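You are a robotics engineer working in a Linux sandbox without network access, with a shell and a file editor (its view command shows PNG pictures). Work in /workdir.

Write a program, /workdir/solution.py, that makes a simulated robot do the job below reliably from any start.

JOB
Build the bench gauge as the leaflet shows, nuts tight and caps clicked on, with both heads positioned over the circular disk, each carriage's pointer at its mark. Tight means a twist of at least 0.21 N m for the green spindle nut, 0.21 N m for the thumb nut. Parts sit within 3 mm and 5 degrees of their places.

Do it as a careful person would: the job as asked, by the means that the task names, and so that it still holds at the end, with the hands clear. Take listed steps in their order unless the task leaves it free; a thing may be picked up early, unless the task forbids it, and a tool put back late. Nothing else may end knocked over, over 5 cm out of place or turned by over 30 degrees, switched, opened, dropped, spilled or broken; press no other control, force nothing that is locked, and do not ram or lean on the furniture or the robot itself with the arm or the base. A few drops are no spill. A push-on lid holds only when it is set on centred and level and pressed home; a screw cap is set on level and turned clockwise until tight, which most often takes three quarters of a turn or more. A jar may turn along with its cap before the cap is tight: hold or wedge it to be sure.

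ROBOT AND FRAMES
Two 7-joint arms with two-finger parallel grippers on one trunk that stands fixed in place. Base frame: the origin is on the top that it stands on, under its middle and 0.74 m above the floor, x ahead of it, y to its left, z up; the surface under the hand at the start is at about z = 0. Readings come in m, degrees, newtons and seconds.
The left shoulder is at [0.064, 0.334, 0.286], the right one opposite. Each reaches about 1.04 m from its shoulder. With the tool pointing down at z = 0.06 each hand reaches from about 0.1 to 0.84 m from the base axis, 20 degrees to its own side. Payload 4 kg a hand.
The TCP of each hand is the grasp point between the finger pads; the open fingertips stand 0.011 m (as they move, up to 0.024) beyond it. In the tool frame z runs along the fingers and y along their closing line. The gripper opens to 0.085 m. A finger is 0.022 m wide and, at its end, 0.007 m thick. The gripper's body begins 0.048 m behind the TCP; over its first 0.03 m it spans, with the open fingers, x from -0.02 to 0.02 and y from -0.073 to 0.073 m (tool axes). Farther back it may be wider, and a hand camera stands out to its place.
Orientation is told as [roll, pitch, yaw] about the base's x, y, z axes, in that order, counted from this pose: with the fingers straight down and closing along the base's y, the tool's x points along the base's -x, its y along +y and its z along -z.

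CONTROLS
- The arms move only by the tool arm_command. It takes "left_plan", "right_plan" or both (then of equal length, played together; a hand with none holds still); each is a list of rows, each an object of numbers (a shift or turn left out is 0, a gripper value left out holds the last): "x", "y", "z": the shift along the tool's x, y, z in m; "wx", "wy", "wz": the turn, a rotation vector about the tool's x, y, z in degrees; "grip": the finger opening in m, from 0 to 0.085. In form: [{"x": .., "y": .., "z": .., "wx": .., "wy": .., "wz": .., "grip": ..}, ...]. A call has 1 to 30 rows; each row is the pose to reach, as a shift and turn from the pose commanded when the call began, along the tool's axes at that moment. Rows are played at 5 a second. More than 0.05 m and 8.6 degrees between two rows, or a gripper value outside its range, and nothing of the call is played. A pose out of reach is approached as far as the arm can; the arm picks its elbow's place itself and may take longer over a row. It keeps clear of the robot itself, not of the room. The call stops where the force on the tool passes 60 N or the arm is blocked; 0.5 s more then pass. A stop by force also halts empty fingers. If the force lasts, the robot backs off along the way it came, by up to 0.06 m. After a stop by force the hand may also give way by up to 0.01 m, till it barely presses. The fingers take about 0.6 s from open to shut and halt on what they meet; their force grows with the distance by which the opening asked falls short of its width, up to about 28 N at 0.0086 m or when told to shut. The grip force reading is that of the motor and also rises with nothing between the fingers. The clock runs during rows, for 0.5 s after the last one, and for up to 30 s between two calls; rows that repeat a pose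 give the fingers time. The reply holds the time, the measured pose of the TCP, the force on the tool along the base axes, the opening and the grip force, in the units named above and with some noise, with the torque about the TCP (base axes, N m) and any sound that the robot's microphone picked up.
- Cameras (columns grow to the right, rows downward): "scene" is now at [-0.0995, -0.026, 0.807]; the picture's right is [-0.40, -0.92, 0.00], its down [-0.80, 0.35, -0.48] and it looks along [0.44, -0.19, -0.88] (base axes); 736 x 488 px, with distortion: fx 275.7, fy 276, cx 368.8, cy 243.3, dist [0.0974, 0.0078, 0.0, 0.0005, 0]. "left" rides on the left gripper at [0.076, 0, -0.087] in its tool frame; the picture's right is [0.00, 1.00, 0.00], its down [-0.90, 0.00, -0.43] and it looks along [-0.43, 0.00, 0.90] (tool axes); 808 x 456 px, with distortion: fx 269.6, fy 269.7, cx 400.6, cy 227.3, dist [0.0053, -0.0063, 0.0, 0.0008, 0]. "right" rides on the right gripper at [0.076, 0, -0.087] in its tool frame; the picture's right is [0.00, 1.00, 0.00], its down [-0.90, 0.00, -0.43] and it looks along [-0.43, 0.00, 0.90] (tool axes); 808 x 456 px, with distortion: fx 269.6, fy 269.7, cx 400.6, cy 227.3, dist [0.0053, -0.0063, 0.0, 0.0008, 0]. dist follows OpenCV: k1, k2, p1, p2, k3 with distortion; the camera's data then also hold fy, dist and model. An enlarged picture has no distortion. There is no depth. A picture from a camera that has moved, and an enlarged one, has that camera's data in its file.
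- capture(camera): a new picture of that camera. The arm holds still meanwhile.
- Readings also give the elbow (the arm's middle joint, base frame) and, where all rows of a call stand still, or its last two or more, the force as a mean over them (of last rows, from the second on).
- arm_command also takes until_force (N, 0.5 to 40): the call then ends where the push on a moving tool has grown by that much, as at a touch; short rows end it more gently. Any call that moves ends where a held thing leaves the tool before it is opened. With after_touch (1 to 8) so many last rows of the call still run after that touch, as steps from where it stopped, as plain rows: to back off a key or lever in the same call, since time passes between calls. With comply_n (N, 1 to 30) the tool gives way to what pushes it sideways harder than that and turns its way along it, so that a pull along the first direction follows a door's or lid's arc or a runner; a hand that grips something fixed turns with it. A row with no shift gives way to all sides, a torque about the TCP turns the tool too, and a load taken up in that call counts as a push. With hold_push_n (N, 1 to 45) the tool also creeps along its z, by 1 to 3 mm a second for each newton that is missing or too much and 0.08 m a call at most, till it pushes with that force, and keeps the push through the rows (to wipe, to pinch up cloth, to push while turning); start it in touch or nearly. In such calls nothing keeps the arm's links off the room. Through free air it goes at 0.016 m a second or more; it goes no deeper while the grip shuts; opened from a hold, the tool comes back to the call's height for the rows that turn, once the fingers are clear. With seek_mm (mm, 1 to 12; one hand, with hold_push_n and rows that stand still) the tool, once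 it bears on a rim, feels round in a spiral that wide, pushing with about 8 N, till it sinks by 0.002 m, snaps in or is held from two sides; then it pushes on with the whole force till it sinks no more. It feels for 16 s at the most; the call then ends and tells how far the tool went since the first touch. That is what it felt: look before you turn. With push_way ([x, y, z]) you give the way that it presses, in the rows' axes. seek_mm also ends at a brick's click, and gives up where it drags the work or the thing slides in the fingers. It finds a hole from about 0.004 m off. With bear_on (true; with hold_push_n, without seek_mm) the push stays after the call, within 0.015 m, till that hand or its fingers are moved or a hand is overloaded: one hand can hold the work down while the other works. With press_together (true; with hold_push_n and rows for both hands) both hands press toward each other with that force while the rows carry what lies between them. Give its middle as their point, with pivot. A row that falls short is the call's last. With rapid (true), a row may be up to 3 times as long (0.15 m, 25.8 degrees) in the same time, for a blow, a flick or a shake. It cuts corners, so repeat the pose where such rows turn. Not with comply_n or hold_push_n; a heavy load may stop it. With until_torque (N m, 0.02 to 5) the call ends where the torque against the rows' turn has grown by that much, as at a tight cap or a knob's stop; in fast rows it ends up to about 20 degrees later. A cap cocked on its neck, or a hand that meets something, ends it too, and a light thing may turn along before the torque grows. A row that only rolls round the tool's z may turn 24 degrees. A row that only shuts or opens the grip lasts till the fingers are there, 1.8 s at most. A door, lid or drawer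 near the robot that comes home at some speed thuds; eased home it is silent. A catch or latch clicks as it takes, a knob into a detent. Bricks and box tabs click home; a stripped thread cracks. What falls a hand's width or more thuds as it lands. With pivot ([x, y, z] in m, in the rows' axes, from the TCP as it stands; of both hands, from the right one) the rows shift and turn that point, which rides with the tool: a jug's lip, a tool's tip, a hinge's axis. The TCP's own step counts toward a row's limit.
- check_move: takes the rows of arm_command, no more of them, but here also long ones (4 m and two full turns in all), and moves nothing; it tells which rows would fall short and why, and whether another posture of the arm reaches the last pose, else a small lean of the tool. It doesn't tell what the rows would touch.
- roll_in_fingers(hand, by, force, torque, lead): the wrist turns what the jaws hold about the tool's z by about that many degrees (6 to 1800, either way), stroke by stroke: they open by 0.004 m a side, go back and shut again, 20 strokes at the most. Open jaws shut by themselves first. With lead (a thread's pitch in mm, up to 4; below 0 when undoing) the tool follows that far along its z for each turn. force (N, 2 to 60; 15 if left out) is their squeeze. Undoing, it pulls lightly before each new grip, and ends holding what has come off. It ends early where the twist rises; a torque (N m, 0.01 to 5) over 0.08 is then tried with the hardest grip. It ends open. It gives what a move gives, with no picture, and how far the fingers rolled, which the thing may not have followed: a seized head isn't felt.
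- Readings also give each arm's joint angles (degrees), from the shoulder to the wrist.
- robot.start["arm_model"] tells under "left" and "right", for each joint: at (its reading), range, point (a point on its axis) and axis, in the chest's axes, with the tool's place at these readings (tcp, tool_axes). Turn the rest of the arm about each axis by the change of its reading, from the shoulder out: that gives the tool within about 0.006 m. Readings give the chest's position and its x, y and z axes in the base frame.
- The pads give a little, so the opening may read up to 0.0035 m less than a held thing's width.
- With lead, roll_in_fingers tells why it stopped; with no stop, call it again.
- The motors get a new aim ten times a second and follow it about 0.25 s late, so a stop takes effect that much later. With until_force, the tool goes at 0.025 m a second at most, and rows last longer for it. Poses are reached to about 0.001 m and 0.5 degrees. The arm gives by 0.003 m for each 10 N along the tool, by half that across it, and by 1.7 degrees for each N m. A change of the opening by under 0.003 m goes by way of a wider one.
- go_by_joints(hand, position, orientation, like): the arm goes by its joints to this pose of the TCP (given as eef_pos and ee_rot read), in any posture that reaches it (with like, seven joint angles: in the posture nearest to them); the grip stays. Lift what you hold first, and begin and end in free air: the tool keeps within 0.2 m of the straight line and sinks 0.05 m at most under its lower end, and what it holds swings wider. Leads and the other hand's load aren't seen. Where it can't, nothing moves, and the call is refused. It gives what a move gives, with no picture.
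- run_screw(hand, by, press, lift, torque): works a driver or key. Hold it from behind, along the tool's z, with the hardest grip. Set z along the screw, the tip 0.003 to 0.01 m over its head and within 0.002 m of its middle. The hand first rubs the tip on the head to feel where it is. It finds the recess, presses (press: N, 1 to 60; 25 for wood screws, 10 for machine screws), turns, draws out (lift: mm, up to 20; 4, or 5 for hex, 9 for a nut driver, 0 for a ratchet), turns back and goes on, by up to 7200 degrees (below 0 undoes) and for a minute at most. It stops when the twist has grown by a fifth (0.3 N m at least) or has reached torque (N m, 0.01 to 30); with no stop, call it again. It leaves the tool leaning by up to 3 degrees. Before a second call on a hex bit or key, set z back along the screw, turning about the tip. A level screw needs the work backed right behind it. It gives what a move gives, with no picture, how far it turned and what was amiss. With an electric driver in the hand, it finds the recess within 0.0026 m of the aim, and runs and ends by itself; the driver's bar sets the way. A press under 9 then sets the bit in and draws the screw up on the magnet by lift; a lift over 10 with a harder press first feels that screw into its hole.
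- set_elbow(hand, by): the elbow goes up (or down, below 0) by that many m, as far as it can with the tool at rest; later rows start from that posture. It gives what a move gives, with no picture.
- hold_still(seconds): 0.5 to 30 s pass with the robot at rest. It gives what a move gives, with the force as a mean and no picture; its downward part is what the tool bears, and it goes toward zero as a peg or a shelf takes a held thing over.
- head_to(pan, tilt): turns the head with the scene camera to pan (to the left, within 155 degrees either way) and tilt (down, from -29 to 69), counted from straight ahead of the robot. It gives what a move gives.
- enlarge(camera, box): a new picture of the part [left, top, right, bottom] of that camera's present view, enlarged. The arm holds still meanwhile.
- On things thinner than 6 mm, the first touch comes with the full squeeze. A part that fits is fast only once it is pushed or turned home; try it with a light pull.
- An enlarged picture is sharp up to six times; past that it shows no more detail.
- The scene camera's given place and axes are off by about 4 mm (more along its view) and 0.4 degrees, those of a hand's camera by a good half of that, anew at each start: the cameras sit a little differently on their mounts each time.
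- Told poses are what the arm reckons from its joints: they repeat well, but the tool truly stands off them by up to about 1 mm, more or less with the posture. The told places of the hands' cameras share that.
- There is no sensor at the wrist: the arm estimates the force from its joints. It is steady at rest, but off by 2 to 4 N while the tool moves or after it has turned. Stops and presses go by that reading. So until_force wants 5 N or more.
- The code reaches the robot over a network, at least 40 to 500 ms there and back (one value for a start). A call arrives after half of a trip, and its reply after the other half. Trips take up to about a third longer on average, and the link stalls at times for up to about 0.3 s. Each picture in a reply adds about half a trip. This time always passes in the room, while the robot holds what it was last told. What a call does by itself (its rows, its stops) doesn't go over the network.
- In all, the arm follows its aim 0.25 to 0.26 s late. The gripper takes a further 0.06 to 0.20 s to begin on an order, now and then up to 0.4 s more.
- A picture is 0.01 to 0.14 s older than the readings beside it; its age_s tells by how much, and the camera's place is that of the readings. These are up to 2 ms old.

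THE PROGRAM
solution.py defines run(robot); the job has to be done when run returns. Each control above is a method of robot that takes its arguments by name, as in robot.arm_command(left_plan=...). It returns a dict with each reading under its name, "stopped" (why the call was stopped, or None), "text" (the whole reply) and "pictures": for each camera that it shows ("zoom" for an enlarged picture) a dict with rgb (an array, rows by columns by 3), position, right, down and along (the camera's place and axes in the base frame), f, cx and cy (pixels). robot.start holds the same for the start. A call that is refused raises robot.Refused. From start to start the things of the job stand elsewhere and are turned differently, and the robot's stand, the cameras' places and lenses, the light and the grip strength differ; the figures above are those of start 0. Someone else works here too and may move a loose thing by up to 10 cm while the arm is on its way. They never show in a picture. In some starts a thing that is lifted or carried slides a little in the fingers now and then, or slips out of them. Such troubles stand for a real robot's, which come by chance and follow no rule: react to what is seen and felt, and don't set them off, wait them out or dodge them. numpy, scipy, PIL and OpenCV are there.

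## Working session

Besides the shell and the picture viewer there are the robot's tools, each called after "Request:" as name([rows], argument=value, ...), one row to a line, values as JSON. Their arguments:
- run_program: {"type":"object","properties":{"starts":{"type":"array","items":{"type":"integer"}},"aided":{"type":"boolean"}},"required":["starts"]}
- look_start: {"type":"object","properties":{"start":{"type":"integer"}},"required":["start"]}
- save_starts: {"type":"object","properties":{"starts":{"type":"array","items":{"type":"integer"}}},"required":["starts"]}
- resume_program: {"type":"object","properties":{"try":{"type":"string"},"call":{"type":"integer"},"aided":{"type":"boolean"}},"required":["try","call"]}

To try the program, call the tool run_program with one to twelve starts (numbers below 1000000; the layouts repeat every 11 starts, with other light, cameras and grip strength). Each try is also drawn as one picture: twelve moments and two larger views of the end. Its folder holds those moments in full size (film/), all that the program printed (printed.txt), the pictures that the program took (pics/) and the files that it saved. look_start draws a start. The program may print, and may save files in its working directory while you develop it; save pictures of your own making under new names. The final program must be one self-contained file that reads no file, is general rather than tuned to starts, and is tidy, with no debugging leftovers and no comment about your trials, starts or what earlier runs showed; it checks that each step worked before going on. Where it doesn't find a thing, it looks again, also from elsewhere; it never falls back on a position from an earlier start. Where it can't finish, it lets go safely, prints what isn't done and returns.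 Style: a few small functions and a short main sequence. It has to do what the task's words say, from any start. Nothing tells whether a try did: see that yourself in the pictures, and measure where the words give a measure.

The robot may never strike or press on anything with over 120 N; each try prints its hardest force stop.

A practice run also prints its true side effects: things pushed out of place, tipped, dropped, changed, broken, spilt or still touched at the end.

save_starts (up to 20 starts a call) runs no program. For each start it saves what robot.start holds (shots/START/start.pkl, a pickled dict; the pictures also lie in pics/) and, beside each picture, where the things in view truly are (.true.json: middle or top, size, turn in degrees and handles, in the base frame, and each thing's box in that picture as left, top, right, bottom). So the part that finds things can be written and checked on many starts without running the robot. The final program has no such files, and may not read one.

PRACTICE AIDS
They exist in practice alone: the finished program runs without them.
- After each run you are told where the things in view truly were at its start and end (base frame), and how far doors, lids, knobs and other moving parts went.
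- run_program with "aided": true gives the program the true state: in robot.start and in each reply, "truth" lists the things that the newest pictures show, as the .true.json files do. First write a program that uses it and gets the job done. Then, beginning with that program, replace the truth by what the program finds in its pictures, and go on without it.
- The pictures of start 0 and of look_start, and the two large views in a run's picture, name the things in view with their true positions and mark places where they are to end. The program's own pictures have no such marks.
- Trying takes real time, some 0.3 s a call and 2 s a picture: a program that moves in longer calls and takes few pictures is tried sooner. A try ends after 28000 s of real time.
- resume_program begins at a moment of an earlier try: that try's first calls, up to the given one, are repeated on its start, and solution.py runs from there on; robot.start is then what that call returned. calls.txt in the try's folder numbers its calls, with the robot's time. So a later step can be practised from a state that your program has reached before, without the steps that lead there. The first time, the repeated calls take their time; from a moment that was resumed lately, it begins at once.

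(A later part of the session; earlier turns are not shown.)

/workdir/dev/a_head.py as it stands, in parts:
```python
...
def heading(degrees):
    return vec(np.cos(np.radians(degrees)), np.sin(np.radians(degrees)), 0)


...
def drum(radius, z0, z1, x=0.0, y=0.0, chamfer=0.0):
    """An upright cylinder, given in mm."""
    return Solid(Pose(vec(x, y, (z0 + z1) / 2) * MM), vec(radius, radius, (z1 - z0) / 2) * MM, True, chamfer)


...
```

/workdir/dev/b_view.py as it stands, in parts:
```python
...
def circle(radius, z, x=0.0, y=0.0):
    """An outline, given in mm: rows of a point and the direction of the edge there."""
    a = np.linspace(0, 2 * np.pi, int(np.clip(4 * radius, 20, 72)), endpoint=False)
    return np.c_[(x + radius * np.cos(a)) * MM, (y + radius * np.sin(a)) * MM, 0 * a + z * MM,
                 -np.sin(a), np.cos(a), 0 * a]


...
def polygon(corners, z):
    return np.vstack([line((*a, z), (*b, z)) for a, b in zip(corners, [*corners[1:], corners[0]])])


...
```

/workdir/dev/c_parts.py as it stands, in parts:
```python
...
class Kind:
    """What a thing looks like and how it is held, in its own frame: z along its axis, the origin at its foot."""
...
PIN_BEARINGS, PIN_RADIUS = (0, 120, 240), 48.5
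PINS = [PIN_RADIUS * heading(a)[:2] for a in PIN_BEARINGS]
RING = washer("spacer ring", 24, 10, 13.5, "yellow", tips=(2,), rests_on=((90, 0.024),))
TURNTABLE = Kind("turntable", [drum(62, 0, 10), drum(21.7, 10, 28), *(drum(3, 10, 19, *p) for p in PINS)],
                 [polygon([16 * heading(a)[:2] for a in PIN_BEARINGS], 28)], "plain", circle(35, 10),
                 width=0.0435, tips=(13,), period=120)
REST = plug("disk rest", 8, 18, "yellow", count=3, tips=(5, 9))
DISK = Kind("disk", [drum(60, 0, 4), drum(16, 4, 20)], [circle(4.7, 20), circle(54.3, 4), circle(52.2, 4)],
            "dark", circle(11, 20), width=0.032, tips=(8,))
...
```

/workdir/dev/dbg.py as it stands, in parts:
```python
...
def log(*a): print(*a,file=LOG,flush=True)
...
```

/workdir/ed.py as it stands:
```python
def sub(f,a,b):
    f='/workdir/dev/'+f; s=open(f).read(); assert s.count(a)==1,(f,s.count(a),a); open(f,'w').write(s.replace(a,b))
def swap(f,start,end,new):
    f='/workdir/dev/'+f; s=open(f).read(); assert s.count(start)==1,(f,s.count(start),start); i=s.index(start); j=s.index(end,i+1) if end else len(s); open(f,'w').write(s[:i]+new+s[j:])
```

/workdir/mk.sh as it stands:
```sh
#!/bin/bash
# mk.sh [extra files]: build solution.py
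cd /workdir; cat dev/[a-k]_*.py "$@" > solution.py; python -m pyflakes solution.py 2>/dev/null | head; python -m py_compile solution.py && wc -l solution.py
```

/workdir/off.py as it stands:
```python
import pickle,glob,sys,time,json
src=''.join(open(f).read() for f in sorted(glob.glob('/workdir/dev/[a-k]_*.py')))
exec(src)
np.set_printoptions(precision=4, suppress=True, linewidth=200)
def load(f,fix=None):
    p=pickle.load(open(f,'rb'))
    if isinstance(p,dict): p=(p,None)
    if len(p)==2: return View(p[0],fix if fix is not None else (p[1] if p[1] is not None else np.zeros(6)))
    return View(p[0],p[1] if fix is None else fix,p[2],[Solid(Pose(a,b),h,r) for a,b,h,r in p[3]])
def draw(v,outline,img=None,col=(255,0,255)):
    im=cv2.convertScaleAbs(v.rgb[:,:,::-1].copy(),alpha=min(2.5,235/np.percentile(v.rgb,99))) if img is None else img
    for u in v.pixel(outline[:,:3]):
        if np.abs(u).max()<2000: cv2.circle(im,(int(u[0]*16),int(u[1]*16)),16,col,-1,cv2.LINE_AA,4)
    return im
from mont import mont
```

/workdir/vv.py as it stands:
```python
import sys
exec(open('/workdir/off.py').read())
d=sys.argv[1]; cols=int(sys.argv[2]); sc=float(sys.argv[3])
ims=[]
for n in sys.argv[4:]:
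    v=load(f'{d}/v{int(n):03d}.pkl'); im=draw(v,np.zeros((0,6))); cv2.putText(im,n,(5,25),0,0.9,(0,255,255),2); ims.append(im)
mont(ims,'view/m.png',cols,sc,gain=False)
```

View /workdir/view/m.png

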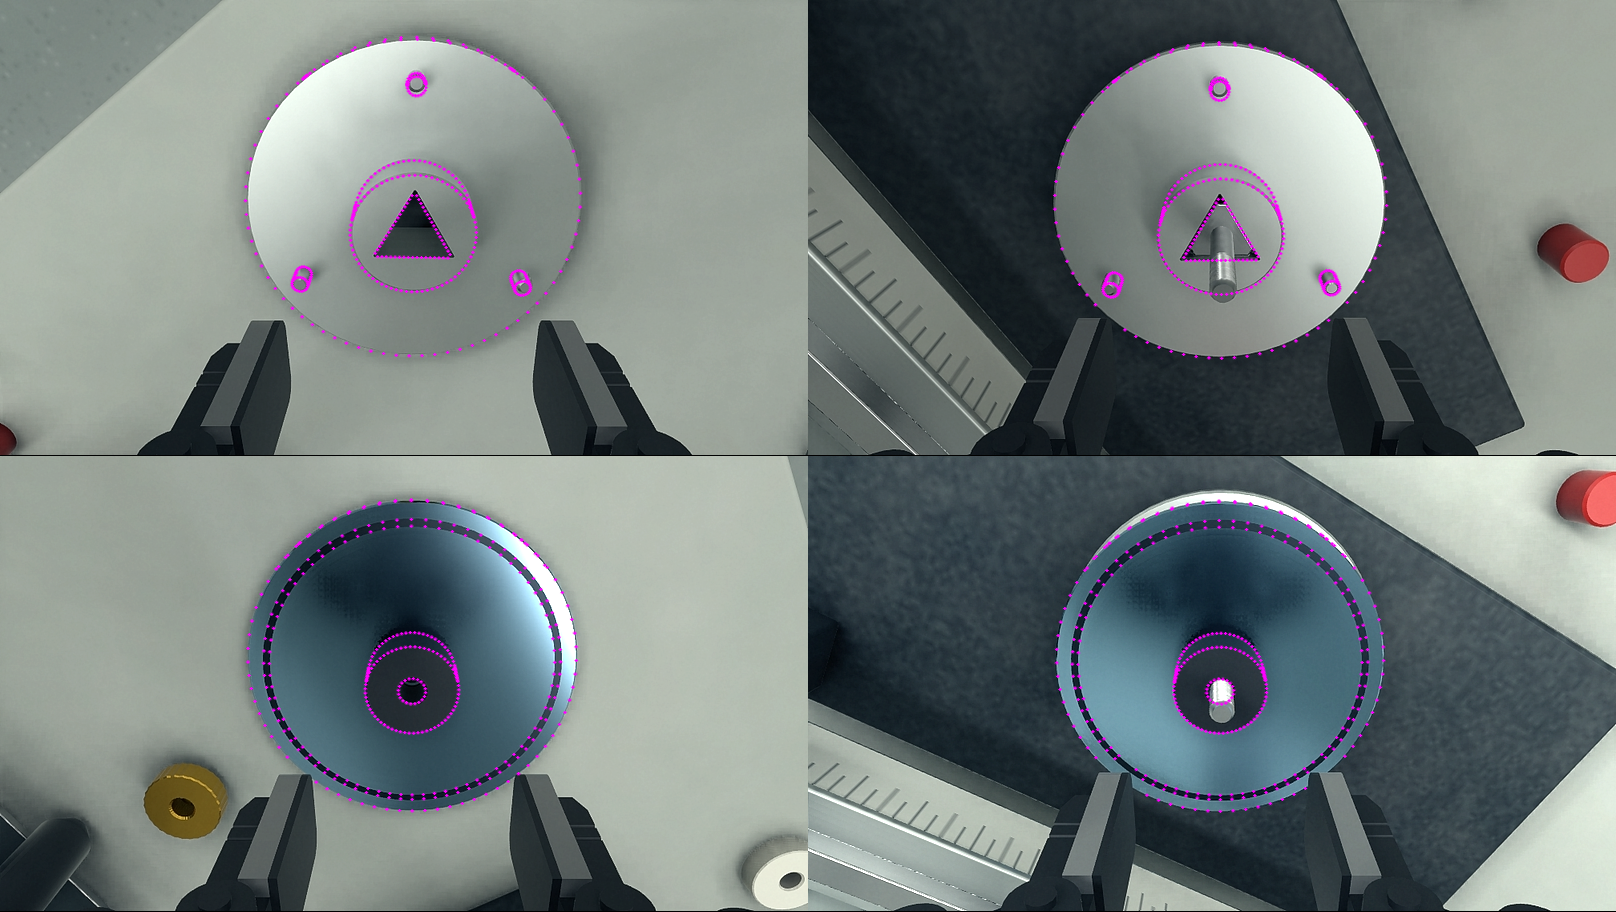

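```bash
cd /workdir && python - <<'E'
exec(open('ed.py').read())
swap('c_parts.py','TURNTABLE = Kind(','REST = ','''TURNTABLE = Kind("turntable", [drum(62, 0, 10), drum(21.7, 10, 28), *(drum(3, 10, 19, *p) for p in PINS)],
                 [circle(61.7, 10), circle(21.7, 28), polygon([16.3 * heading(a)[:2] for a in PIN_BEARINGS], 28),
                  *(circle(2.6, 19, *p)[::2] for p in PINS)],
                 "plain", circle(35, 10), width=0.0435, tips=(13,), period=120, printed=True)
''')
E
./mk.sh dev/dbg.py
```

```text
1634 solution.py
```

Request:
run_program(starts=[0,1,4,5])

```text
start 0: the program ran to its end; ended at 1661 s after 697 calls; force stops 0; side effects: none; picture: runs/019_start0/film.png
truly, at the start (base frame, m): brass spacer ring middle [0.482, -0.213, 0.005], turned 149.0 degrees; small turntable middle [0.433, -0.516, 0.014], turned -126.0 degrees; disk rest middle [0.25, -0.442, 0.009], turned 99.0 degrees; disk rest middle [0.502, -0.308, 0.009], turned -5.0 degrees; disk rest middle [0.276, -0.391, 0.009], turned 25.0 degrees; small circular disk middle [0.389, 0.133, 0.01], turned 87.0 degrees; clamp collar middle [0.482, -0.028, 0.005], turned -81.0 degrees; small arm head middle [0.228, 0.144, 0.055], turned -18.0 degrees; head bracket middle [0.253, -0.649, 0.006], turned 51.0 degrees; small sensor head middle [0.212, 0.248, 0.049], turned 138.0 degrees; green spindle nut middle [0.463, -0.134, 0.008], turned -65.0 degrees; thumb nut middle [0.286, 0.134, 0.008], turned 56.0 degrees; lamp cap middle [0.454, -0.286, 0.011], turned -76.0 degrees; thumb nut middle [0.453, 0.233, 0.008], turned -12.0 degrees; filter cap middle [0.446, -0.082, 0.011], turned -32.0 degrees; red carriage middle [0.248, -0.305, 0.148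], slid to 0.0 (shut 0.0, open 0.105)
truly, at the end (base frame, m): brass spacer ring middle [0.325, -0.17, 0.045], turned 167.0 degrees; small turntable middle [0.325, -0.17, 0.064], turned -31.0 degrees; disk rest middle [0.35, -0.128, 0.069], turned 173.0 degrees; disk rest middle [0.277, -0.169, 0.069], turned -6.0 degrees; disk rest middle [0.349, -0.212, 0.069], turned 24.0 degrees; small circular disk middle [0.325, -0.17, 0.088], turned 57.0 degrees; clamp collar middle [0.325, -0.17, 0.103], turned -75.0 degrees; head bracket middle [0.283, -0.201, 0.16], turned 90.0 degrees; small arm head middle [0.324, -0.201, 0.159], turned 12.0 degrees; head bracket middle [0.283, -0.127, 0.16], turned 90.0 degrees; small sensor head middle [0.325, -0.128, 0.153], turned 83.0 degrees; green spindle nut middle [0.325, -0.17, 0.115], turned -132.0 degrees; thumb nut middle [0.249, -0.201, 0.173], turned 64.0 degrees; lamp cap middle [0.324, -0.201, 0.217], turned -46.0 degrees; thumb nut middle [0.249, -0.127, 0.173], turned -35.0 degrees; filter cap middle [0.325, -0.128, 0.205], turned -48.0 degrees
truly, parts that move: red carriage slides from 0 (shut) to 105 (open) mm: 0 at the start, 0 to 104.2 on the way, 104.2 at the end; blue carriage slides from 0 (shut) to 105 (open) mm: 0 at the start, 0 to 93.4 on the way, 92.1 at the end
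the right arm stopped: stopped in row 9 (right hand): the held thing left the tool; the commanded pose is now the measured one
the right arm stopped: it fell short
the right arm stopped: it fell short
the right arm stopped: it fell short
the right arm stopped: stopped in row 9 (right hand): the held thing left the tool; the commanded pose is now the measured one
Not done: caps and all that follows, because the lamp cap was not found.

start 1: the program ran to its end; ended at 1426 s after 536 calls; force stops 0; side effects: none; picture: runs/019_start1/film.png
truly, at the start (base frame, m): brass spacer ring middle [0.252, -0.538, 0.005], turned 79.0 degrees; small turntable middle [0.367, -0.652, 0.014], turned -7.0 degrees; disk rest middle [0.33, -0.547, 0.009], turned 55.0 degrees; disk rest middle [0.441, -0.52, 0.009], turned 148.0 degrees; disk rest middle [0.202, -0.684, 0.009], turned -38.0 degrees; small circular disk middle [0.389, 0.11, 0.01], turned 23.0 degrees; clamp collar middle [0.307, -0.459, 0.005], turned 112.0 degrees; head bracket middle [0.416, -0.462, 0.006], turned -78.0 degrees; small arm head middle [0.124, 0.09, 0.055], turned -159.0 degrees; small sensor head middle [0.247, 0.256, 0.019], turned 54.0 degrees; green spindle nut middle [0.461, -0.192, 0.008], turned -40.0 degrees; thumb nut middle [0.258, 0.039, 0.008], turned 44.0 degrees; lamp cap middle [0.472, -0.388, 0.011], turned -108.0 degrees; thumb nut middle [0.327, 0.239, 0.008], turned 67.0 degrees; filter cap middle [0.483, -0.074, 0.011], turned -83.0 degrees; blue carriage middle [0.248, -0.085, 0.148], slid to 0.0 (shut 0.0, open 0.105)
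truly, at the end (base frame, m): brass spacer ring middle [0.324, -0.22, 0.045], turned 139.0 degrees; small turntable middle [0.325, -0.22, 0.064], turned 89.0 degrees; disk rest middle [0.349, -0.262, 0.069], turned 53.0 degrees; disk rest middle [0.276, -0.219, 0.069], turned 177.0 degrees; small circular disk middle [0.326, -0.22, 0.088], turned -23.0 degrees; clamp collar middle [0.325, -0.22, 0.103], turned 157.0 degrees; head bracket middle [0.283, -0.179, 0.16], turned 91.0 degrees; small arm head middle [0.124, 0.09, 0.055], turned -159.0 degrees; head bracket middle [0.284, -0.263, 0.16], turned 90.0 degrees; small sensor head middle [0.247, 0.256, 0.019], turned 54.0 degrees; green spindle nut middle [0.325, -0.22, 0.115], turned -74.0 degrees; thumb nut middle [0.249, -0.263, 0.173], turned -103.0 degrees; lamp cap middle [0.472, -0.388, 0.011], turned -108.0 degrees; thumb nut middle [0.249, -0.179, 0.175], turned 80.0 degrees; filter cap middle [0.483, -0.074, 0.011], turned -83.0 degrees; red carriage middle [0.248, -0.263, 0.148], slid to 0.0922 (shut 0.0, open 0.105)
truly, parts that move: blue carriage slides from 0 (shut) to 105 (open) mm: 0 at the start, 0 to 94.3 on the way, 94.3 at the end; red carriage slides from 0 (shut) to 105 (open) mm: 0 at the start, 0 to 94.1 on the way, 92.2 at the end
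the sensor head is not where it was
Not done: heads and all that follows, because the sensor head was not found.

start 4: the program ran to its end; ended at 1450 s after 555 calls; force stops 0; side effects: none; picture: runs/019_start4/film.png
truly, at the start (base frame, m): brass spacer ring middle [0.475, -0.363, 0.005], turned 89.0 degrees; small turntable middle [0.404, -0.488, 0.014], turned 23.0 degrees; disk rest middle [0.329, -0.601, 0.009], turned -158.0 degrees; disk rest middle [0.242, -0.51, 0.009], turned -74.0 degrees; small circular disk middle [0.421, 0.135, 0.01], turned 151.0 degrees; clamp collar middle [0.417, 0.0, 0.005], turned 1.0 degrees; head bracket middle [0.072, -0.166, 0.006], turned 60.0 degrees; small arm head middle [0.2, 0.004, 0.055], turned 176.0 degrees; head bracket middle [0.423, -0.679, 0.006], turned 119.0 degrees; small sensor head middle [0.124, 0.162, 0.049], turned 14.0 degrees; green spindle nut middle [0.499, -0.179, 0.008], turned 113.0 degrees; thumb nut middle [0.302, 0.008, 0.008], turned -81.0 degrees; lamp cap middle [0.449, -0.242, 0.011], turned 45.0 degrees; thumb nut middle [0.293, 0.122, 0.008], turned 126.0 degrees; filter cap middle [0.46, -0.126, 0.011], turned 46.0 degrees; red carriage middle [0.248, -0.355, 0.148], slid to 0.0 (shut 0.0, open 0.105)
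truly, at the end (base frame, m): brass spacer ring middle [0.326, -0.221, 0.045], turned 105.0 degrees; small turntable middle [0.325, -0.22, 0.064], turned 91.0 degrees; disk rest middle [0.277, -0.22, 0.069], turned -113.0 degrees; disk rest middle [0.35, -0.262, 0.069], turned -89.0 degrees; small circular disk middle [0.326, -0.22, 0.088], turned 121.0 degrees; clamp collar middle [0.326, -0.22, 0.103], turned -30.0 degrees; head bracket middle [0.284, -0.265, 0.16], turned 90.0 degrees; small arm head middle [0.2, 0.004, 0.055], turned 176.0 degrees; head bracket middle [0.283, -0.178, 0.16], turned 90.0 degrees; small sensor head middle [0.124, 0.162, 0.049], turned 14.0 degrees; green spindle nut middle [0.325, -0.22, 0.115], turned 83.0 degrees; thumb nut middle [0.249, -0.178, 0.173], turned -28.0 degrees; lamp cap middle [0.449, -0.242, 0.011], turned 45.0 degrees; thumb nut middle [0.249, -0.266, 0.173], turned 46.0 degrees; filter cap middle [0.46, -0.126, 0.011], turned 46.0 degrees; red carriage middle [0.248, -0.266, 0.148], slid to 0.0893 (shut 0.0, open 0.105)
truly, parts that move: red carriage slides from 0 (shut) to 105 (open) mm: 0 at the start, 0 to 94 on the way, 89.3 at the end; blue carriage slides from 0 (shut) to 105 (open) mm: 0 at the start, 0 to 93.6 on the way, 93.5 at the end
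the right arm stopped: stopped in row 13 (right hand): the held thing left the tool; the commanded pose is now the measured one
the left arm has no way there: it found no way there; nothing moved
the right arm stopped: stopped in row 12 (right hand): the held thing left the tool; the commanded pose is now the measured one
the thumb nut does not sit right
the right arm stopped: stopped in row 6 (right hand): the arm was blocked (forearm on something outside); the commanded pose is now the measured one
the right arm stopped: stopped in row 2 (right hand): the arm was blocked; the commanded pose is now the measured one
the right arm stopped: stopped in row 6 (right hand): the held thing left the tool; the commanded pose is now the measured one
the right arm stopped: stopped in row 6 (right hand): the held thing left the tool; the commanded pose is now the measured one
the right arm stopped: stopped in row 6 (right hand): the held thing left the tool; the commanded pose is now the measured one
no grasp was found for the thumb nut
no grasp was found for the thumb nut
Not done: thumb nuts and all that follows, because the thumb nut could not be fitted.

start 5: the program crashed; ended at 388 s after 196 calls; force stops 0; side effects: bg rest2 is still touched; picture: runs/019_start5/film.png
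truly, at the start (base frame, m): brass spacer ring middle [0.439, -0.339, 0.005], turned -160.0 degrees; small turntable middle [0.409, -0.494, 0.014], turned -95.0 degrees; disk rest middle [0.166, -0.483, 0.009], turned -113.0 degrees; disk rest middle [0.344, -0.598, 0.009], turned -152.0 degrees; disk rest middle [0.083, -0.247, 0.009], turned -9.0 degrees; small circular disk middle [0.413, 0.12, 0.01], turned 84.0 degrees; clamp collar middle [0.433, -0.024, 0.005], turned 26.0 degrees; head bracket middle [0.114, -0.111, 0.006], turned -105.0 degrees; small arm head middle [0.225, 0.014, 0.055], turned -162.0 degrees; head bracket middle [0.225, -0.636, 0.006], turned 179.0 degrees; small sensor head middle [0.123, 0.112, 0.049], turned 30.0 degrees; green spindle nut middle [0.492, -0.212, 0.008], turned -7.0 degrees; thumb nut middle [0.314, 0.015, 0.008], turned -5.0 degrees; lamp cap middle [0.46, -0.272, 0.011], turned 155.0 degrees; thumb nut middle [0.3, 0.153, 0.008], turned 50.0 degrees; filter cap middle [0.482, -0.151, 0.011], turned 93.0 degrees
truly, at the end (base frame, m): brass spacer ring middle [0.326, -0.221, 0.045], turned -150.0 degrees; small turntable middle [0.326, -0.22, 0.064], turned -29.0 degrees; disk rest middle [0.35, -0.262, 0.069], turned -114.0 degrees; disk rest middle [0.277, -0.22, 0.069], turned -105.0 degrees; disk rest middle [0.083, -0.247, 0.111], turned -9.0 degrees; small circular disk middle [0.413, 0.12, 0.01], turned 84.0 degrees; clamp collar middle [0.433, -0.024, 0.005], turned 26.0 degrees; head bracket middle [0.114, -0.111, 0.006], turned -105.0 degrees; small arm head middle [0.225, 0.014, 0.055], turned -162.0 degrees; head bracket middle [0.225, -0.636, 0.006], turned 179.0 degrees; small sensor head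 middle [0.123, 0.112, 0.049], turned 30.0 degrees; green spindle nut middle [0.492, -0.212, 0.008], turned -7.0 degrees; thumb nut middle [0.314, 0.015, 0.008], turned -5.0 degrees; lamp cap middle [0.46, -0.272, 0.011], turned 155.0 degrees; thumb nut middle [0.3, 0.153, 0.008], turned 50.0 degrees; filter cap middle [0.482, -0.151, 0.011], turned 93.0 degrees
the left arm stopped: it fell short
Not done: disk rests and all that follows, because the disk rest could not be put down.
Traceback (most recent call last):
  File "solution.py", line 1597, in run
    cell.park(arm)
    ~~~~~~~~~^^^^^
  File "solution.py", line 911, in park
    self.rise(arm)
    ~~~~~~~~~^^^^^
  File "solution.py", line 907, in rise
    arm.hurry(way[1:] if way else [arm.aim.backed(0.03), overhead(arm, arm.aim.backed(0.03))])
    ~~~~~~~~~^^^^^^^^^^^^^^^^^^^^^^^^^^^^^^^^^^^^^^^^^^^^^^^^^^^^^^^^^^^^^^^^^^^^^^^^^^^^^^^^^
  File "solution.py", line 612, in hurry
    self.go([*poses, poses[-1]], step=0.09, swing=16.0, rapid=True, grip=grip)
    ~~~~~~~^^^^^^^^^^^^^^^^^^^^^^^^^^^^^^^^^^^^^^^^^^^^^^^^^^^^^^^^^^^^^^^^^^^
  File "solution.py", line 609, in go
    raise Mishap(f"the {self.side} arm stopped: {why}")
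<run_path>.Mishap: the left arm stopped: it fell short
```

```bash
cd /workdir && cat > lg.sh <<'E'
#!/bin/bash
# lg.sh RUN [from-pattern]: the log without plain moves
sed -n "/${2:-.}/,\$p" runs/$1/log.txt | awk '/ look /{lk=$4; next} /^[0-9]+ [rl] (arm_c|go_by|check)/ && !/stopped in|heard|REFUSED|fall short/{next} {print (lk?"[v" lk "] ":"") $0; lk=""}' | sed -E 's/array\(//g; s/\)//g; s/  +/ /g; s/; the commanded pose is now the measured one//g; s/ \[.stopped: stopped in[^,]*//' | cut -c1-${3:-200}
E
chmod +x lg.sh; ./lg.sh 019_start0 | grep -v -E '^(\[v[0-9]+\] )?(flange|disk rest|head bracket|thumb nut|spacer|filter|green|clamp|lamp|rack|sensor|turnt|arm head|disk )'
```

```text
[v3] fingers 0.71 [-0.1143 1.4626 4.3863] [-0.2041 -0.033 -0.144 ]
calib [ -0.8081 1.8373 -4.0106 0.3476 -5.3678 0.8501 324.7612 -170.2364 39.5582] [-0. -0.2 0.1 -0.1 0. 0.1 0.1 -0. -0.1 -0.1 0. -0.1 -0. 0.1 0.1 -0. -0.8 0.5 -0.3 0.8 1.7 1.4 0.9 -1.4 -0.6 -0.5 -0.5 -
[v15] fingers 0.71 [-1.1231 -1.0911 3.1892] [ 0.2152 0.0235 -0.0488]
calib [ 1.0724 0.3522 -3.3529 -0.1088 1.0867 2.7827 325.3464 -169.9813 39.8739] [-0. -0.2 0.2 -0. 0. 0.2 0.2 0.1 -0.1 -0.1 0.1 0. -0.1 0. 0.1 -0. 0.5 -0.1 0. -0.7 -1.2 1.6 -0.7 -1.2 0.3 0.6 0.2 0.2]
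[v23] ===== spacer ring 121.2 275
red carriage [ 245.8 -307.6 -0. ] yaw -0.2 tilt 0.0 s 0.64
blue carriage [246.3 -40.2 0. ] yaw -0.2 tilt 0.0 s 0.52
[v24] take spacer ring [ 481. -212.6 0. ] yaw -165.0 tilt 0.0 s 0.62 was spacer ring [ 480.9 -212.7 0. ] yaw -165.0 tilt 0.0 s 0.80 right lean 0 0.062
[v25] inhand spacer ring [(0.56, [ 0.3, -0. , -0. ], 0.0, (0.59, [-0.2, -0. , 0.6], -0.9]
103 r arm_c {'until_force': 7} t 206.8 [ 324.9 -170.5 69. ] [0.2, 0.1, -149.8] F [-0.1, -0.6, 0.9] w 0.0463 j3 -5.6 stopped in row 17 (right hand: the force on the tool changed by as much as was asked
104 r arm_c {'hold_push_n': 12, 'seek_mm': 4} t 212.6 [ 325.4 -171.3 69.3] [0.5, 0.3, -149.8] F [-1.7, 0.7, -0.1] w 0.0463 j3 -5.1 stopped in row 3 (right hand: it sank and bears again, or is held fro
short spacer ring 5.199021403005786 [-0.373 0.8566 5.199 ]
[v26] confirm spacer ring [ 323.7 -169.9 40. ] yaw -150.1 tilt 0.0 s 0.66 [-1.0475 0.3749 0. ]
===== turntable 234.4 381
[v27] take turntable [ 432.7 -515.5 0. ] yaw 83.9 tilt 0.0 s 0.49 was turntable [ 432.6 -515.3 0. ] yaw 84.0 tilt 0.0 s 0.58 right lean 0 0.057499999999999996
[v28] inhand turntable [(0.26, [ 1.2, -0. , -0. ], 0.0, (0.54, [0.1, 0. , 3.1], 0.8]
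125 r arm_c {'until_force': 7} t 259.2 [ 325.9 -169.7 110.3] [0.2, -0.8, -120.0] F [-0.8, 1.5, -2.2] w 0.0439 j3 -27.7 stopped in row 12 (right hand: the force on the tool changed by as much as was as
126 r arm_c {'hold_push_n': 12, 'seek_mm': 4} t 262.8 [ 325. -169.5 88.3] [0.0, -1.2, -120.5] F [-0.1, 1.3, -2.5] w 0.0439 j3 -25.0 stopped in row 3 (right hand: it sank and bears again, or is held fr
short turntable -0.5796168419705261 [-0.5304 0.1638 -0.5796]
[v29] confirm turntable [ 325.1 -169.4 50. ] yaw 178.9 tilt 0.0 s 0.55 [0.3336 0.8795 0. ]
===== disk rests 266.9 430
[v30] take disk rest [ 501.3 -307.4 0. ] yaw 180.0 tilt 0.0 s 0.83 was disk rest [ 501.5 -307.9 0. ] yaw 180.0 tilt 0.0 s 0.77 right lean 0 0.03
[v31] inhand disk rest [(0.59, [-0., 0., 0.], 0.0, (0.6, [-0.2, -0. , 0.1], -0.1]
150 r arm_c {'until_force': 7} t 290.6 [ 276.7 -168.7 93.8] [0.0, -0.1, 178.7] F [-0.8, -0.2, 0.3] w 0.0161 j3 -6.1 stopped in row 3 (right hand: the force on the tool changed by as much as was asked;
short disk rest -0.09943796431554491 [-0.2556 -0.2817 -0.0994]
[v32] confirm disk rest [ 276.4 -168.8 60. ] yaw 178.9 tilt 0.0 s 0.80 [-0.238 -0.4171 0. ]
[v33] take disk rest [ 275.4 -390.5 0. ] yaw 120.0 tilt 0.0 s 0.79 was disk rest [ 275.5 -390.5 0. ] yaw 120.0 tilt 0.0 s 0.71 right lean 15 0.03
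[v34] inhand disk rest [(0.62, [ 0.4, -0. , -0. ], 0.0, (0.62, [ 0.3, -0. , 0. ], -0.3]
short disk rest -0.20521893582745032 [ 0.4118 0.039 -0.2052]
[v35] confirm disk rest [ 348.9 -211.8 60. ] yaw 118.9 tilt 0.0 s 0.80 [0.3489 0.0102 0. ]
[v36] take disk rest [ 249.1 -441.7 0. ] yaw 150.0 tilt 0.0 s 0.83 was disk rest [ 249.6 -441.5 0. ] yaw 150.0 tilt 0.0 s 0.74 right lean 15 0.03
[v37] inhand disk rest [(0.47, [-0., 0., 0.], 0.0, (0.49, [-0.6, 0. , 0.7], -0.2]
short disk rest -0.28900966262287303 [-0.2681 0.1995 -0.289 ]
[v38] confirm disk rest [ 349.8 -127.7 60. ] yaw -136.1 tilt 0.0 s 0.81 [-0.3482 0.1022 0. ]
===== disk 352.4 557
[v39] take disk [388.8 132.9 0. ] yaw -120.0 tilt 0.0 s 0.62 was disk [389. 132.8 0. ] yaw -120.0 tilt 0.0 s 0.75 right lean 0 0.046
[v40] inhand disk [(0.52, [0.2, 0. , 0. ], 0.0, (0.63, [ 0.1, -0. , 1. ], -0.4]
short disk 0.2010188537581864 [0.3677 0.0596 0.201 ]
[v41] confirm disk [ 324.8 -170.3 78. ] yaw -150.1 tilt 0.0 s 0.70 [ 0.0154 -0.1003 0. ]
===== clamp collar 380.6 602
[v42] take clamp collar [481.4 -27.9 0. ] yaw -150.0 tilt 0.0 s 0.64 was clamp collar [481.7 -28.2 0. ] yaw -150.0 tilt 0.0 s 0.70 right lean 0 0.046
[v43] inhand clamp collar [(0.46, [ 1.4, -0. , -0. ], 0.0, (0.49, [0.8, 0. , 0.6], -0.9]
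235 r arm_c {'until_force': 7} t 398.7 [ 324.6 -169.9 123.2] [-0.2, 0.1, -150.0] F [-0.8, 0.8, 1.0] w 0.0307 j3 4.9 stopped in row 5 (right hand: the force on the tool changed by as much as was asked;
short clamp collar 0.10386865067280038 [0.3866 0.5078 0.1039]
[v44] confirm clamp collar [ 324.9 -169.7 98. ] yaw -150.1 tilt 0.0 s 0.64 [0.125 0.5748 0. ]
===== spindle nut 402.8 637
[v45] take green spindle nut [ 462.3 -134.3 0. ] yaw -120.0 tilt 0.0 s 0.59 was green spindle nut [ 462. -134.4 0. ] yaw -120.0 tilt 0.0 s 0.78 right lean 0 0.0466
[v46] inhand green spindle nut [(0.46, [ 0.3, -0. , -0. ], 0.0, (0.49, [-1.4, -0. , 1.4], -2.1]
256 r arm_c {'until_force': 6} t 422.1 [ 324.6 -169.8 143.2] [0.0, 0.3, -150.1] F [-0.4, 1.2, 0.4] w 0.0329 j3 -6.7 stopped in row 3 (right hand: the force on the tool changed by as much as was asked;
short green spindle nut 7.299385317193124
257 r roll_ {'by': 1800} t 489.4 [ 325. -170.5 141.1] [0.2, -0.3, -30.2] F [-1.9, -1.1, -5.1] w 0.0487 j3 97.9 ['fingers rolled: 960.0', 'strokes: 6']
258 r roll_ {'by': 1800} t 550.2 [ 324.9 -169.9 139.1] [-0.6, -0.3, -29.9] F [-1.3, -0.3, -4.8] w 0.0497 j3 97.8 ['fingers rolled: 720.0', 'strokes: 5']
259 r roll_ {'by': 1800} t 605.0 [ 325. -169.3 138.1] [-0.1, 0.5, 63.2] F [0.7, -0.5, -1.4] w 0.048 j3 69.9 the twist at the wrist rose to the torque asked for ['fingers rolled: 476.0', 'strokes: 5', 
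short green spindle nut 2.198970855609439
[v47] confirm green spindle nut [ 324.8 -169.7 108. ] yaw -150.1 tilt 0.0 s 0.61 [0.0461 0.5402 0. ]
===== carriages 609.3 951
[v48] pointer blue mark [ 248.7 -127.9 0. ] yaw -0.1 tilt 0.0 s 0.88 blue carriage [248.6 -35. 0. ] yaw -0.1 tilt 0.0 s 0.52
[v49] pointer blue mark [ 248.8 -128.2 0. ] yaw -0.1 tilt 0.0 s 0.91 blue carriage [ 248.9 -128.4 0. ] yaw -0.1 tilt 0.0 s 0.54
[v50] pointer red mark [ 248.8 -211.9 0. ] yaw -0.1 tilt 0.0 s 0.86 red carriage [ 248.3 -304.7 -0. ] yaw -0.1 tilt 0.0 s 0.55
[v51] pointer red mark [ 248.5 -212.1 0. ] yaw -0.1 tilt 0.0 s 0.93 red carriage [ 248.5 -211.3 -0. ] yaw -0.1 tilt 0.0 s 0.65
===== brackets 660.3 1017
[v52] take head bracket [ 254. -648.7 0. ] yaw -39.3 tilt 0.0 s 0.73 was head bracket [ 253.4 -648.8 0. ] yaw -39.3 tilt 0.0 s 0.82 right lean 0 0.049999999999999996
[v53] inhand head bracket [(0.73, [-0.3, 0. , -0. ], 0.0, (0.77, [-0.5, -0. , 0. ], -0.6]
short head bracket -0.89999537679189 [ 0.1281 -0.0749 -0.9 ]
[v54] confirm head bracket [ 283.7 -128.3 155. ] yaw -0.2 tilt 0.0 s 0.79 [0.0994 0.1312 0. ]
[v55] take head bracket [ 140.8 -438.5 0. ] yaw -1.4 tilt 0.0 s 0.75 was head bracket [ 140.5 -438.6 0. ] yaw -1.3 tilt 0.0 s 0.83 right lean 30 0.049999999999999996
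338 r arm_c t 712.6 [ 159.6 -438. 184.9] [0.6, -29.7, 178.5] F [0.2, -0.4, -0.6] w 0.0 j3 -11.8 stopped in row 9 (right hand: the held thing left the tool ['stopped in row 9 (right hand: the held thin
## the right arm stopped: stopped in row 9 (right hand: the held thing left the tool
[v57] take head bracket [ 147.6 -440.1 0. ] yaw 4.0 tilt 0.0 s 0.72 was head bracket [ 147.7 -439.9 0. ] yaw 4.0 tilt 0.0 s 0.76 right lean 30 0.049999999999999996
[v58] inhand head bracket [(0.49, [-0.3, 0. , 0. ], 0.0, (0.52, [ 0.4, 0. , -1.1], 0.2]
short head bracket -1.1342600239489242 [ 0.3251 0.2967 -1.1343]
[v59] confirm head bracket [ 284.8 -210.9 155. ] yaw -0.2 tilt 0.0 s 0.68 [1.5887 0.4636 0. ]
[v60] confirm2 head bracket [ 283.2 -211.1 153.8] yaw -0.1 tilt 0.6 s 0.72 [-0.0437 0.2918 -1.2181]
===== thumb nuts 751.3 1158
[v61] take thumb nut [452.8 233.1 0. ] yaw 165.0 tilt 0.0 s 0.64 was thumb nut [453.4 233. 0. ] yaw 165.0 tilt 0.0 s 0.82 left lean 0 0.0436
[v62] inhand thumb nut [(0.43, [-0.3, 0. , 0. ], 0.0, (0.48, [-1.5, 0. , 1.2], -1.6]
386 l arm_c {'until_force': 6} t 782.8 [ 248.2 -128.5 201.2] [-0.4, -0.2, 164.5] F [-0.1, 0.8, 1.5] w 0.03 j3 -10.0 stopped in row 3 (left hand: the force on the tool changed by as much as was asked; 
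short thumb nut 6.4994898626078985
387 l roll_ {'by': 1800} t 847.8 [ 248.4 -128.6 198. ] [0.5, 1.0, -95.7] F [-0.3, -1.7, -1.7] w 0.0449 j3 -66.0 ['fingers rolled: 980.0', 'strokes: 6']
388 l roll_ {'by': 1800} t 907.3 [ 248. -128.7 196.2] [0.8, 0.4, -96.4] F [-0.9, -2.1, -1.4] w 0.0451 j3 -65.9 ['fingers rolled: 720.0', 'strokes: 5']
389 l roll_ {'by': 1800} t 959.2 [ 248.3 -128.1 194.7] [0.3, -1.1, 7.5] F [0.5, -1.3, -2.2] w 0.0444 j3 -40.9 the twist at the wrist rose to the torque asked for ['fingers rolled: 491.0', 'strokes: 5'
short thumb nut 0.0011024624425592933
[v63] confirm thumb nut [ 248.4 -128.1 167. ] yaw 164.8 tilt 0.0 s 0.65 [-0.5953 0.0555 0. ]
[v64] take thumb nut [285.4 133.8 0. ] yaw 135.0 tilt 0.0 s 0.62 was thumb nut [285.6 133.5 0. ] yaw 135.0 tilt 0.0 s 0.80 left lean 0 0.0436
[v65] inhand thumb nut [(0.5, [-0., -0., 0.], 0.0, (0.54, [-0.5, 0. , 0.3], -1.1]
412 l arm_c {'until_force': 6} t 990.4 [ 248.6 -211.5 201.4] [-0.1, 0.0, 164.9] F [-0.7, -0.3, 0.8] w 0.0293 j3 1.3 stopped in row 3 (left hand: the force on the tool changed by as much as was asked; 
short thumb nut 7.268595874548867
413 l roll_ {'by': 1800} t 1053.8 [ 248.5 -211.8 198.4] [0.5, 0.4, -75.5] F [0.5, -2.3, -2.3] w 0.0444 j3 -53.0 ['fingers rolled: 960.0', 'strokes: 6']
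414 l roll_ {'by': 1800} t 1125.1 [ 248.9 -211.1 194.7] [0.4, -0.6, -76.0] F [-0.5, -3.1, -2.3] w 0.0444 j3 -53.2 ['fingers rolled: 900.0', 'strokes: 6']
415 l roll_ {'by': 1800} t 1163.6 [ 248.2 -211.3 193.8] [-0.4, 0.0, 17.5] F [-0.2, -0.6, -1.0] w 0.0444 j3 -32.9 the twist at the wrist rose to the torque asked for ['fingers rolled: 321.0', 'strokes:
short thumb nut -0.330764424477048
[v66] confirm thumb nut [ 248.9 -211.3 166.1] yaw 164.9 tilt 0.0 s 0.61 [ 0.2762 -0.3534 0. ]
===== heads 759.0 1800
[v68] measured sensor head [213.3 247.5 0.8] yaw -0.0 tilt 1.2 s 0.59 was sensor head [212.1 248.6 -0. ] yaw 0.0 tilt 0.0 s 0.57
[v69] take sensor head [213.4 247.6 0.8] yaw -105.0 tilt 1.2 s 0.53 was sensor head [213.3 247.5 0.8] yaw -105.0 tilt 1.2 s 0.57 right lean 0 0.057999999999999996
[v70] inhand sensor head [(0.4, [-0.2, -0. , -0. ], 0.0, (0.42, [-0.8, 0. , 0.7], -0.1]
447 r arm_c {'until_force': 7} t 1216.2 [ 325.1 -128.3 194.6] [0.2, 0.3, -164.9] F [0.4, 0.1, -0.4] w 0.0437 j3 17.8 stopped in row 14 (right hand: the force on the tool changed by as much as was aske
short sensor head 0.3937825832899394 [0.8696 0.3108 0.3938]
[v71] confirm sensor head [ 324.3 -128.5 105. ] yaw -165.2 tilt 0.0 s 0.62 [-0.1689 -0.0667 0. ]
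[v73] measured arm head [228.3 144. 0.4] yaw -0.0 tilt 0.7 s 0.71 was arm head [227.6 143.5 0. ] yaw 0.0 tilt 0.0 s 0.51
[v74] take arm head [228.5 144.4 0.4] yaw 180.0 tilt 0.7 s 0.54 was arm head [228.3 144. 0.4] yaw 180.0 tilt 0.7 s 0.51 right lean 0 0.046
[v75] inhand arm head [(0.48, [0.6, 0. , 0. ], 0.0, (0.5, [-0.3, -0. , -0.2], -0.7]
482 r arm_c {'until_force': 7} t 1272.3 [ 323.7 -211.2 203.7] [-0.2, -0.3, -150.1] F [0.4, 0.2, -0.5] w 0.0319 j3 -0.2 stopped in row 14 (right hand: the force on the tool changed by as much as was as
short arm head 1.4169889919583012 [0.936 0.5869 1.417 ]
[v76] confirm arm head [ 324.3 -211.4 103.4] yaw -150.1 tilt 0.0 s 0.63 [ 0.8587 -0.0087 0. ]
===== caps 1294.3 2017
[v77] take filter cap [445.6 -81.6 -0. ] yaw -150.0 tilt 0.0 s 0.77 was filter cap [445.4 -82.1 -0. ] yaw -150.0 tilt 0.0 s 0.73 right lean 0 0.036
[v78] inhand filter cap [(0.6, [0., 0., 0.], 0.0, (0.62, [ 0.2, -0. , -0.4], 0.0]
507 r arm_c {'until_force': 6} t 1317.7 [ 324.1 -128.3 229.3] [0.0, 0.3, -150.6] F [2.3, -0.7, 1.2] w 0.0221 j3 -4.3 stopped in row 4 (right hand: the force on the tool changed by as much as was asked
short filter cap 1.601099619649854
508 r arm_c {'until_force': 30} t 1319.6 [ 324.8 -128. 225.7] [-0.1, 0.3, -150.3] F [-3.9, -1.8, 23.5] w 0.0216 j3 -4.4 ['heard: snap']
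short filter cap -1.9989531834822827
## the right arm stopped: it fell short
[v81] measured filter cap [ 324.4 -128.1 194.3] yaw -0.0 tilt 0.5 s 0.75 was filter cap [ 324.5 -127.9 202.8] yaw 0.0 tilt 0.0 s 0.67
[v82] take filter cap [ 324.5 -128.1 194.3] yaw -135.0 tilt 0.5 s 0.72 was filter cap [ 324.4 -128.1 194.3] yaw -135.0 tilt 0.5 s 0.67 right lean 0 0.068
528 r arm_c t 1375.9 [461.7 -78. 45.5] [0.9, 0.6, -149.9] F [0.2, -1.1, 0.4] w 0.0216 j3 -3.8 ['heard: pop']
[v83] inhand filter cap [(0.18, [ 0.1, -0. , 0. ], 0.0, (0.5, [ 4.9, 0. , -2.7], 1.7]
[v84] take filter cap [459.9 -80.2 0. ] yaw -150.0 tilt 0.0 s 0.78 was filter cap [460.3 -79.7 0. ] yaw -150.0 tilt 0.0 s 0.67 right lean 0 0.036
[v85] inhand filter cap [(0.56, [ 0.3, -0. , -0. ], 0.0, (0.6, [0. , 0. , 0.5], 0.3]
549 r arm_c {'until_force': 6} t 1400.2 [ 324.5 -128.5 236. ] [0.2, 0.2, -150.4] F [-0.1, -0.4, 1.1] w 0.0216 j3 -9.0 stopped in row 3 (right hand: the force on the tool changed by as much as was aske
short filter cap 8.89922561804582
550 r arm_c {'hold_push_n': 8, 'seek_mm': 4} t 1417.2 [ 324.4 -126.2 228.3] [-0.3, 0.1, -150.5] F [-1.2, -0.3, -0.4] w 0.0216 j3 -9.5 stopped in row 3 (right hand: it sank and bears again, or is held 
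short filter cap -1.4982177495095061
## the right arm stopped: it fell short
[v88] measured filter cap [ 324.3 -125.6 194.2] yaw 0.0 tilt 0.4 s 0.75 was filter cap [ 324.4 -125.7 202.8] yaw 0.0 tilt 0.0 s 0.67
[v89] take filter cap [ 324.1 -125.6 194.2] yaw -150.0 tilt 0.4 s 0.72 was filter cap [ 324.3 -125.6 194.2] yaw -150.0 tilt 0.4 s 0.67 right lean 0 0.036
[v90] inhand filter cap [(0.46, [ 0.5, 0. , -0. ], 0.0, (0.5, [0. , 0. , 0.9], 0.6]
579 r arm_c {'until_force': 6} t 1452.1 [ 324.3 -129.1 225.2] [-0.2, -0.3, -150.4] F [-2.0, 1.9, 0.3] w 0.0216 j3 -12.4 stopped in row 3 (right hand: the force on the tool changed by as much as was as
short filter cap 2.0057778155192216
580 r arm_c {'until_force': 30} t 1454.6 [ 324.1 -128.9 225. ] [-0.1, 0.1, -150.2] F [-1.1, 4.1, 1.9] w 0.0216 j3 -12.5 stopped in row 8 (right hand: the force on the tool changed by as much as was as
short filter cap 1.8088376208098833
[v91] confirm filter cap [ 324.3 -128.5 193. ] yaw -150.2 tilt 0.0 s 0.75 [-0.0065 0.0788 0. ]
[v92] take lamp cap [ 453.4 -285.7 -0. ] yaw 180.0 tilt 0.0 s 0.78 was lamp cap [ 452.9 -286. -0. ] yaw 180.0 tilt 0.0 s 0.66 right lean 0 0.036
[v93] inhand lamp cap [(0.51, [-0., -0., -0.], 0.0, (0.53, [ 0.5, 0. , -0.8], -0.0]
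603 r arm_c {'until_force': 6} t 1480.5 [ 324.1 -211.5 237.5] [0.0, 0.5, -150.1] F [0.6, 0.8, 0.4] w 0.0216 j3 -9.3 stopped in row 3 (right hand: the force on the tool changed by as much as was asked;
short lamp cap 3.427413329596618
604 r arm_c {'until_force': 30} t 1482.6 [ 325.3 -210.9 232.2] [0.1, 0.9, -150.2] F [-3.4, -1.2, 23.5] w 0.0216 j3 -9.4 ['heard: snap']
short lamp cap -1.870537161544894
## the right arm stopped: it fell short
[v96] measured lamp cap [ 325. -211.3 206.1] yaw -0.0 tilt 0.1 s 0.80 was lamp cap [ 324.9 -211.1 213.2] yaw 0.0 tilt 0.0 s 0.83
[v97] take lamp cap [ 324.7 -211.2 206.1] yaw -150.0 tilt 0.1 s 0.73 was lamp cap [ 325. -211.3 206.1] yaw -150.0 tilt 0.1 s 0.83 right lean 0 0.068
624 r arm_c t 1534.7 [ 380.2 -142.5 250.6] [0.6, -0.6, -155.5] F [1.2, -2.3, 0.9] w 0.0 j3 -14.7 stopped in row 9 (right hand: the held thing left the tool ['stopped in row 9 (right hand: the held thi
## the right arm stopped: stopped in row 9 (right hand: the held thing left the tool
[v114] ## Not done: caps and all that follows, because the lamp cap was not found.
```

```bash
cd /workdir && sed -n '/===== carriages/,/===== brackets/p' runs/019_start0/log.txt | grep -E 'r arm_c' | sed -n 3,14p | cut -c1-150; echo; grep -A7 -E '^508 ' runs/019_start0/log.txt | cut -c1-170; echo; grep -A9 -E '^604 ' runs/019_start0/log.txt | cut -c1-170;  grep -B8 -A3 -E '^624 ' runs/019_start0/log.txt | cut -c1-170
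```

```text
271 r arm_c  t 620.2 [271.5 -35.3 218.2] [0.2, 0.3, 179.9] F [0.2, 0.0, -0.5] w 0.0624 j3 2.4  
272 r arm_c {'until_force': 10} t 622.7 [270.9 -34.7 168. ] [0.0, -0.2, 179.9] F [-1.3, -0.2, 2.0] w 0.0624 j3 2.0  
273 r arm_c  t 623.5 [270.9 -34.7 168.5] [0.0, -0.1, 179.9] F [-1.3, -0.2, 2.4] w 0.0624 j3 2.0  
274 r arm_c  t 624.2 [270.9 -34.7 168.4] [0.0, -0.1, 179.9] F [-1.3, -0.5, 2.5] w 0.0624 j3 2.0  
275 r arm_c  t 625.0 [270.4 -35.7 168. ] [0.0, -0.1, 179.9] F [-1.0, 0.1, 2.0] w 0.0624 j3 2.0  
276 r arm_c  t 625.7 [270.4 -35.6 168.1] [0.0, -0.1, 179.9] F [-1.2, 0.2, 2.2] w 0.0624 j3 2.0  
277 r arm_c  t 627.4 [270.6 -35.2 168.2] [0.1, 0.3, 180.0] F [0.0, -0.5, 1.8] w 0.0499 j3 2.1  
278 r arm_c {'until_force': 25} t 631.6 [ 270.6 -126.   168.4] [0.0, 0.3, -180.0] F [-0.2, 4.7, -0.7] w 0.0499 j3 4.1  
279 r arm_c  t 632.4 [ 270.6 -128.2  168.4] [0.0, 0.3, -180.0] F [-0.2, 3.8, -0.3] w 0.0499 j3 4.2  
280 r arm_c  t 633.4 [ 270.4 -129.4  168.4] [0.0, 0.3, -180.0] F [-0.3, 0.5, -0.1] w 0.0617 j3 4.2  
281 r arm_c  t 634.3 [ 269.6 -129.6  228.4] [-0.2, 0.4, -180.0] F [1.1, 1.9, -2.1] w 0.0617 j3 3.8  
282 r arm_c  t 635.8 [ 203.6 -141.1  267.3] [0.1, 14.8, -150.0] F [1.1, 0.9, -1.7] w 0.0852 j3 -5.6  

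508 r arm_c {'until_force': 30} t 1319.6 [ 324.8 -128.   225.7] [-0.1, 0.3, -150.3] F [-3.9, -1.8, 23.5] w 0.0216 j3 -4.4  ['heard: snap']
short filter cap -1.9989531834822827
509 r arm_c  t 1321.2 [ 324.7 -128.   225.7] [-0.1, 0.3, -150.2] F [-0.5, 0.5, 0.8] w 0.0305 j3 -4.5  
510 r arm_c  t 1322.3 [ 323.8 -128.5  240.5] [-0.2, -0.1, -150.3] F [-1.2, 0.7, -0.5] w 0.0305 j3 -4.5  
## the right arm stopped: it fell short
511 r arm_c  t 1323.1 [ 323.7 -128.5  240.2] [-0.2, -0.2, -150.2] F [-1.1, 0.4, -0.4] w 0.0305 j3 -4.5  
512 r arm_c  t 1324.7 [ 264.9 -161.8  454. ] [0.1, 15.1, -150.0] F [-0.5, 0.1, -0.4] w 0.0847 j3 -6.3  
514 r look 79

604 r arm_c {'until_force': 30} t 1482.6 [ 325.3 -210.9  232.2] [0.1, 0.9, -150.2] F [-3.4, -1.2, 23.5] w 0.0216 j3 -9.4  ['heard: snap']
short lamp cap -1.870537161544894
605 r arm_c  t 1484.2 [ 325.3 -210.9  232.2] [0.1, 0.9, -150.2] F [-0.7, 0.5, 0.5] w 0.0305 j3 -9.4  
606 r arm_c  t 1485.2 [ 323.9 -211.5  247.5] [0.0, 0.3, -150.2] F [-0.3, 0.3, -0.6] w 0.0305 j3 -9.4  
## the right arm stopped: it fell short
607 r arm_c  t 1485.9 [ 324.  -211.4  247.2] [0.0, 0.2, -150.2] F [-0.7, -0.1, -0.7] w 0.0305 j3 -9.4  
608 r arm_c  t 1487.4 [ 266.  -245.2  463.9] [-0.2, 15.2, -150.0] F [1.1, 1.4, -0.2] w 0.0847 j3 -2.1  
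610 r look 94
611 r arm_c  t 1491.4 [ 342.6 -179.5  359.6] [0.1, -15.1, -119.9] F [-1.7, -1.1, 0.1] w 0.0847 j3 -14.4  
613 r look 95
measured lamp cap [ 325.  -211.3  206.1] yaw -0.0 tilt 0.1 s 0.80 was lamp cap [ 324.9 -211.1  213.2] yaw 0.0 tilt 0.0 s 0.83
617 r arm_c  t 1526.2 [ 317.  -197.7  316.1] [-0.2, 0.0, -150.0] F [-0.3, -0.3, 0.1] w 0.0679 j3 -13.0  
618 r check every row is in reach
620 r look 97
take lamp cap [ 324.7 -211.2  206.1] yaw -150.0 tilt 0.1 s 0.73 was lamp cap [ 325.  -211.3  206.1] yaw -150.0 tilt 0.1 s 0.83 right lean 0 0.068
621 r arm_c  t 1528.8 [ 316.6 -197.5  258.6] [0.1, 0.0, -150.0] F [-1.6, 0.2, -0.2] w 0.0679 j3 -13.7  
622 r arm_c {'until_force': 10} t 1530.2 [ 316.8 -197.5  236.4] [0.1, 0.0, -150.1] F [0.6, -0.7, 0.3] w 0.0679 j3 -13.9  
623 r arm_c  t 1531.6 [ 318.4 -199.3  240.1] [0.6, 0.2, -149.9] F [2.8, -5.2, 6.4] w 0.0216 j3 -13.8  
624 r arm_c  t 1534.7 [ 380.2 -142.5  250.6] [0.6, -0.6, -155.5] F [1.2, -2.3, 0.9] w 0.0 j3 -14.7 stopped in row 9 (right hand): the held thing left the tool; the comman
625 r arm_c  t 1535.8 [ 380.1 -142.6  250.5] [0.6, -0.6, -155.5] F [1.1, -1.9, 0.6] w 0.03 j3 -14.7  
## the right arm stopped: stopped in row 9 (right hand): the held thing left the tool; the commanded pose is now the measured one
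626 r arm_c  t 1537.3 [ 321.7 -176.   311.2] [0.1, 15.2, -149.8] F [2.0, -0.7, -0.3] w 0.0852 j3 -12.9  
```

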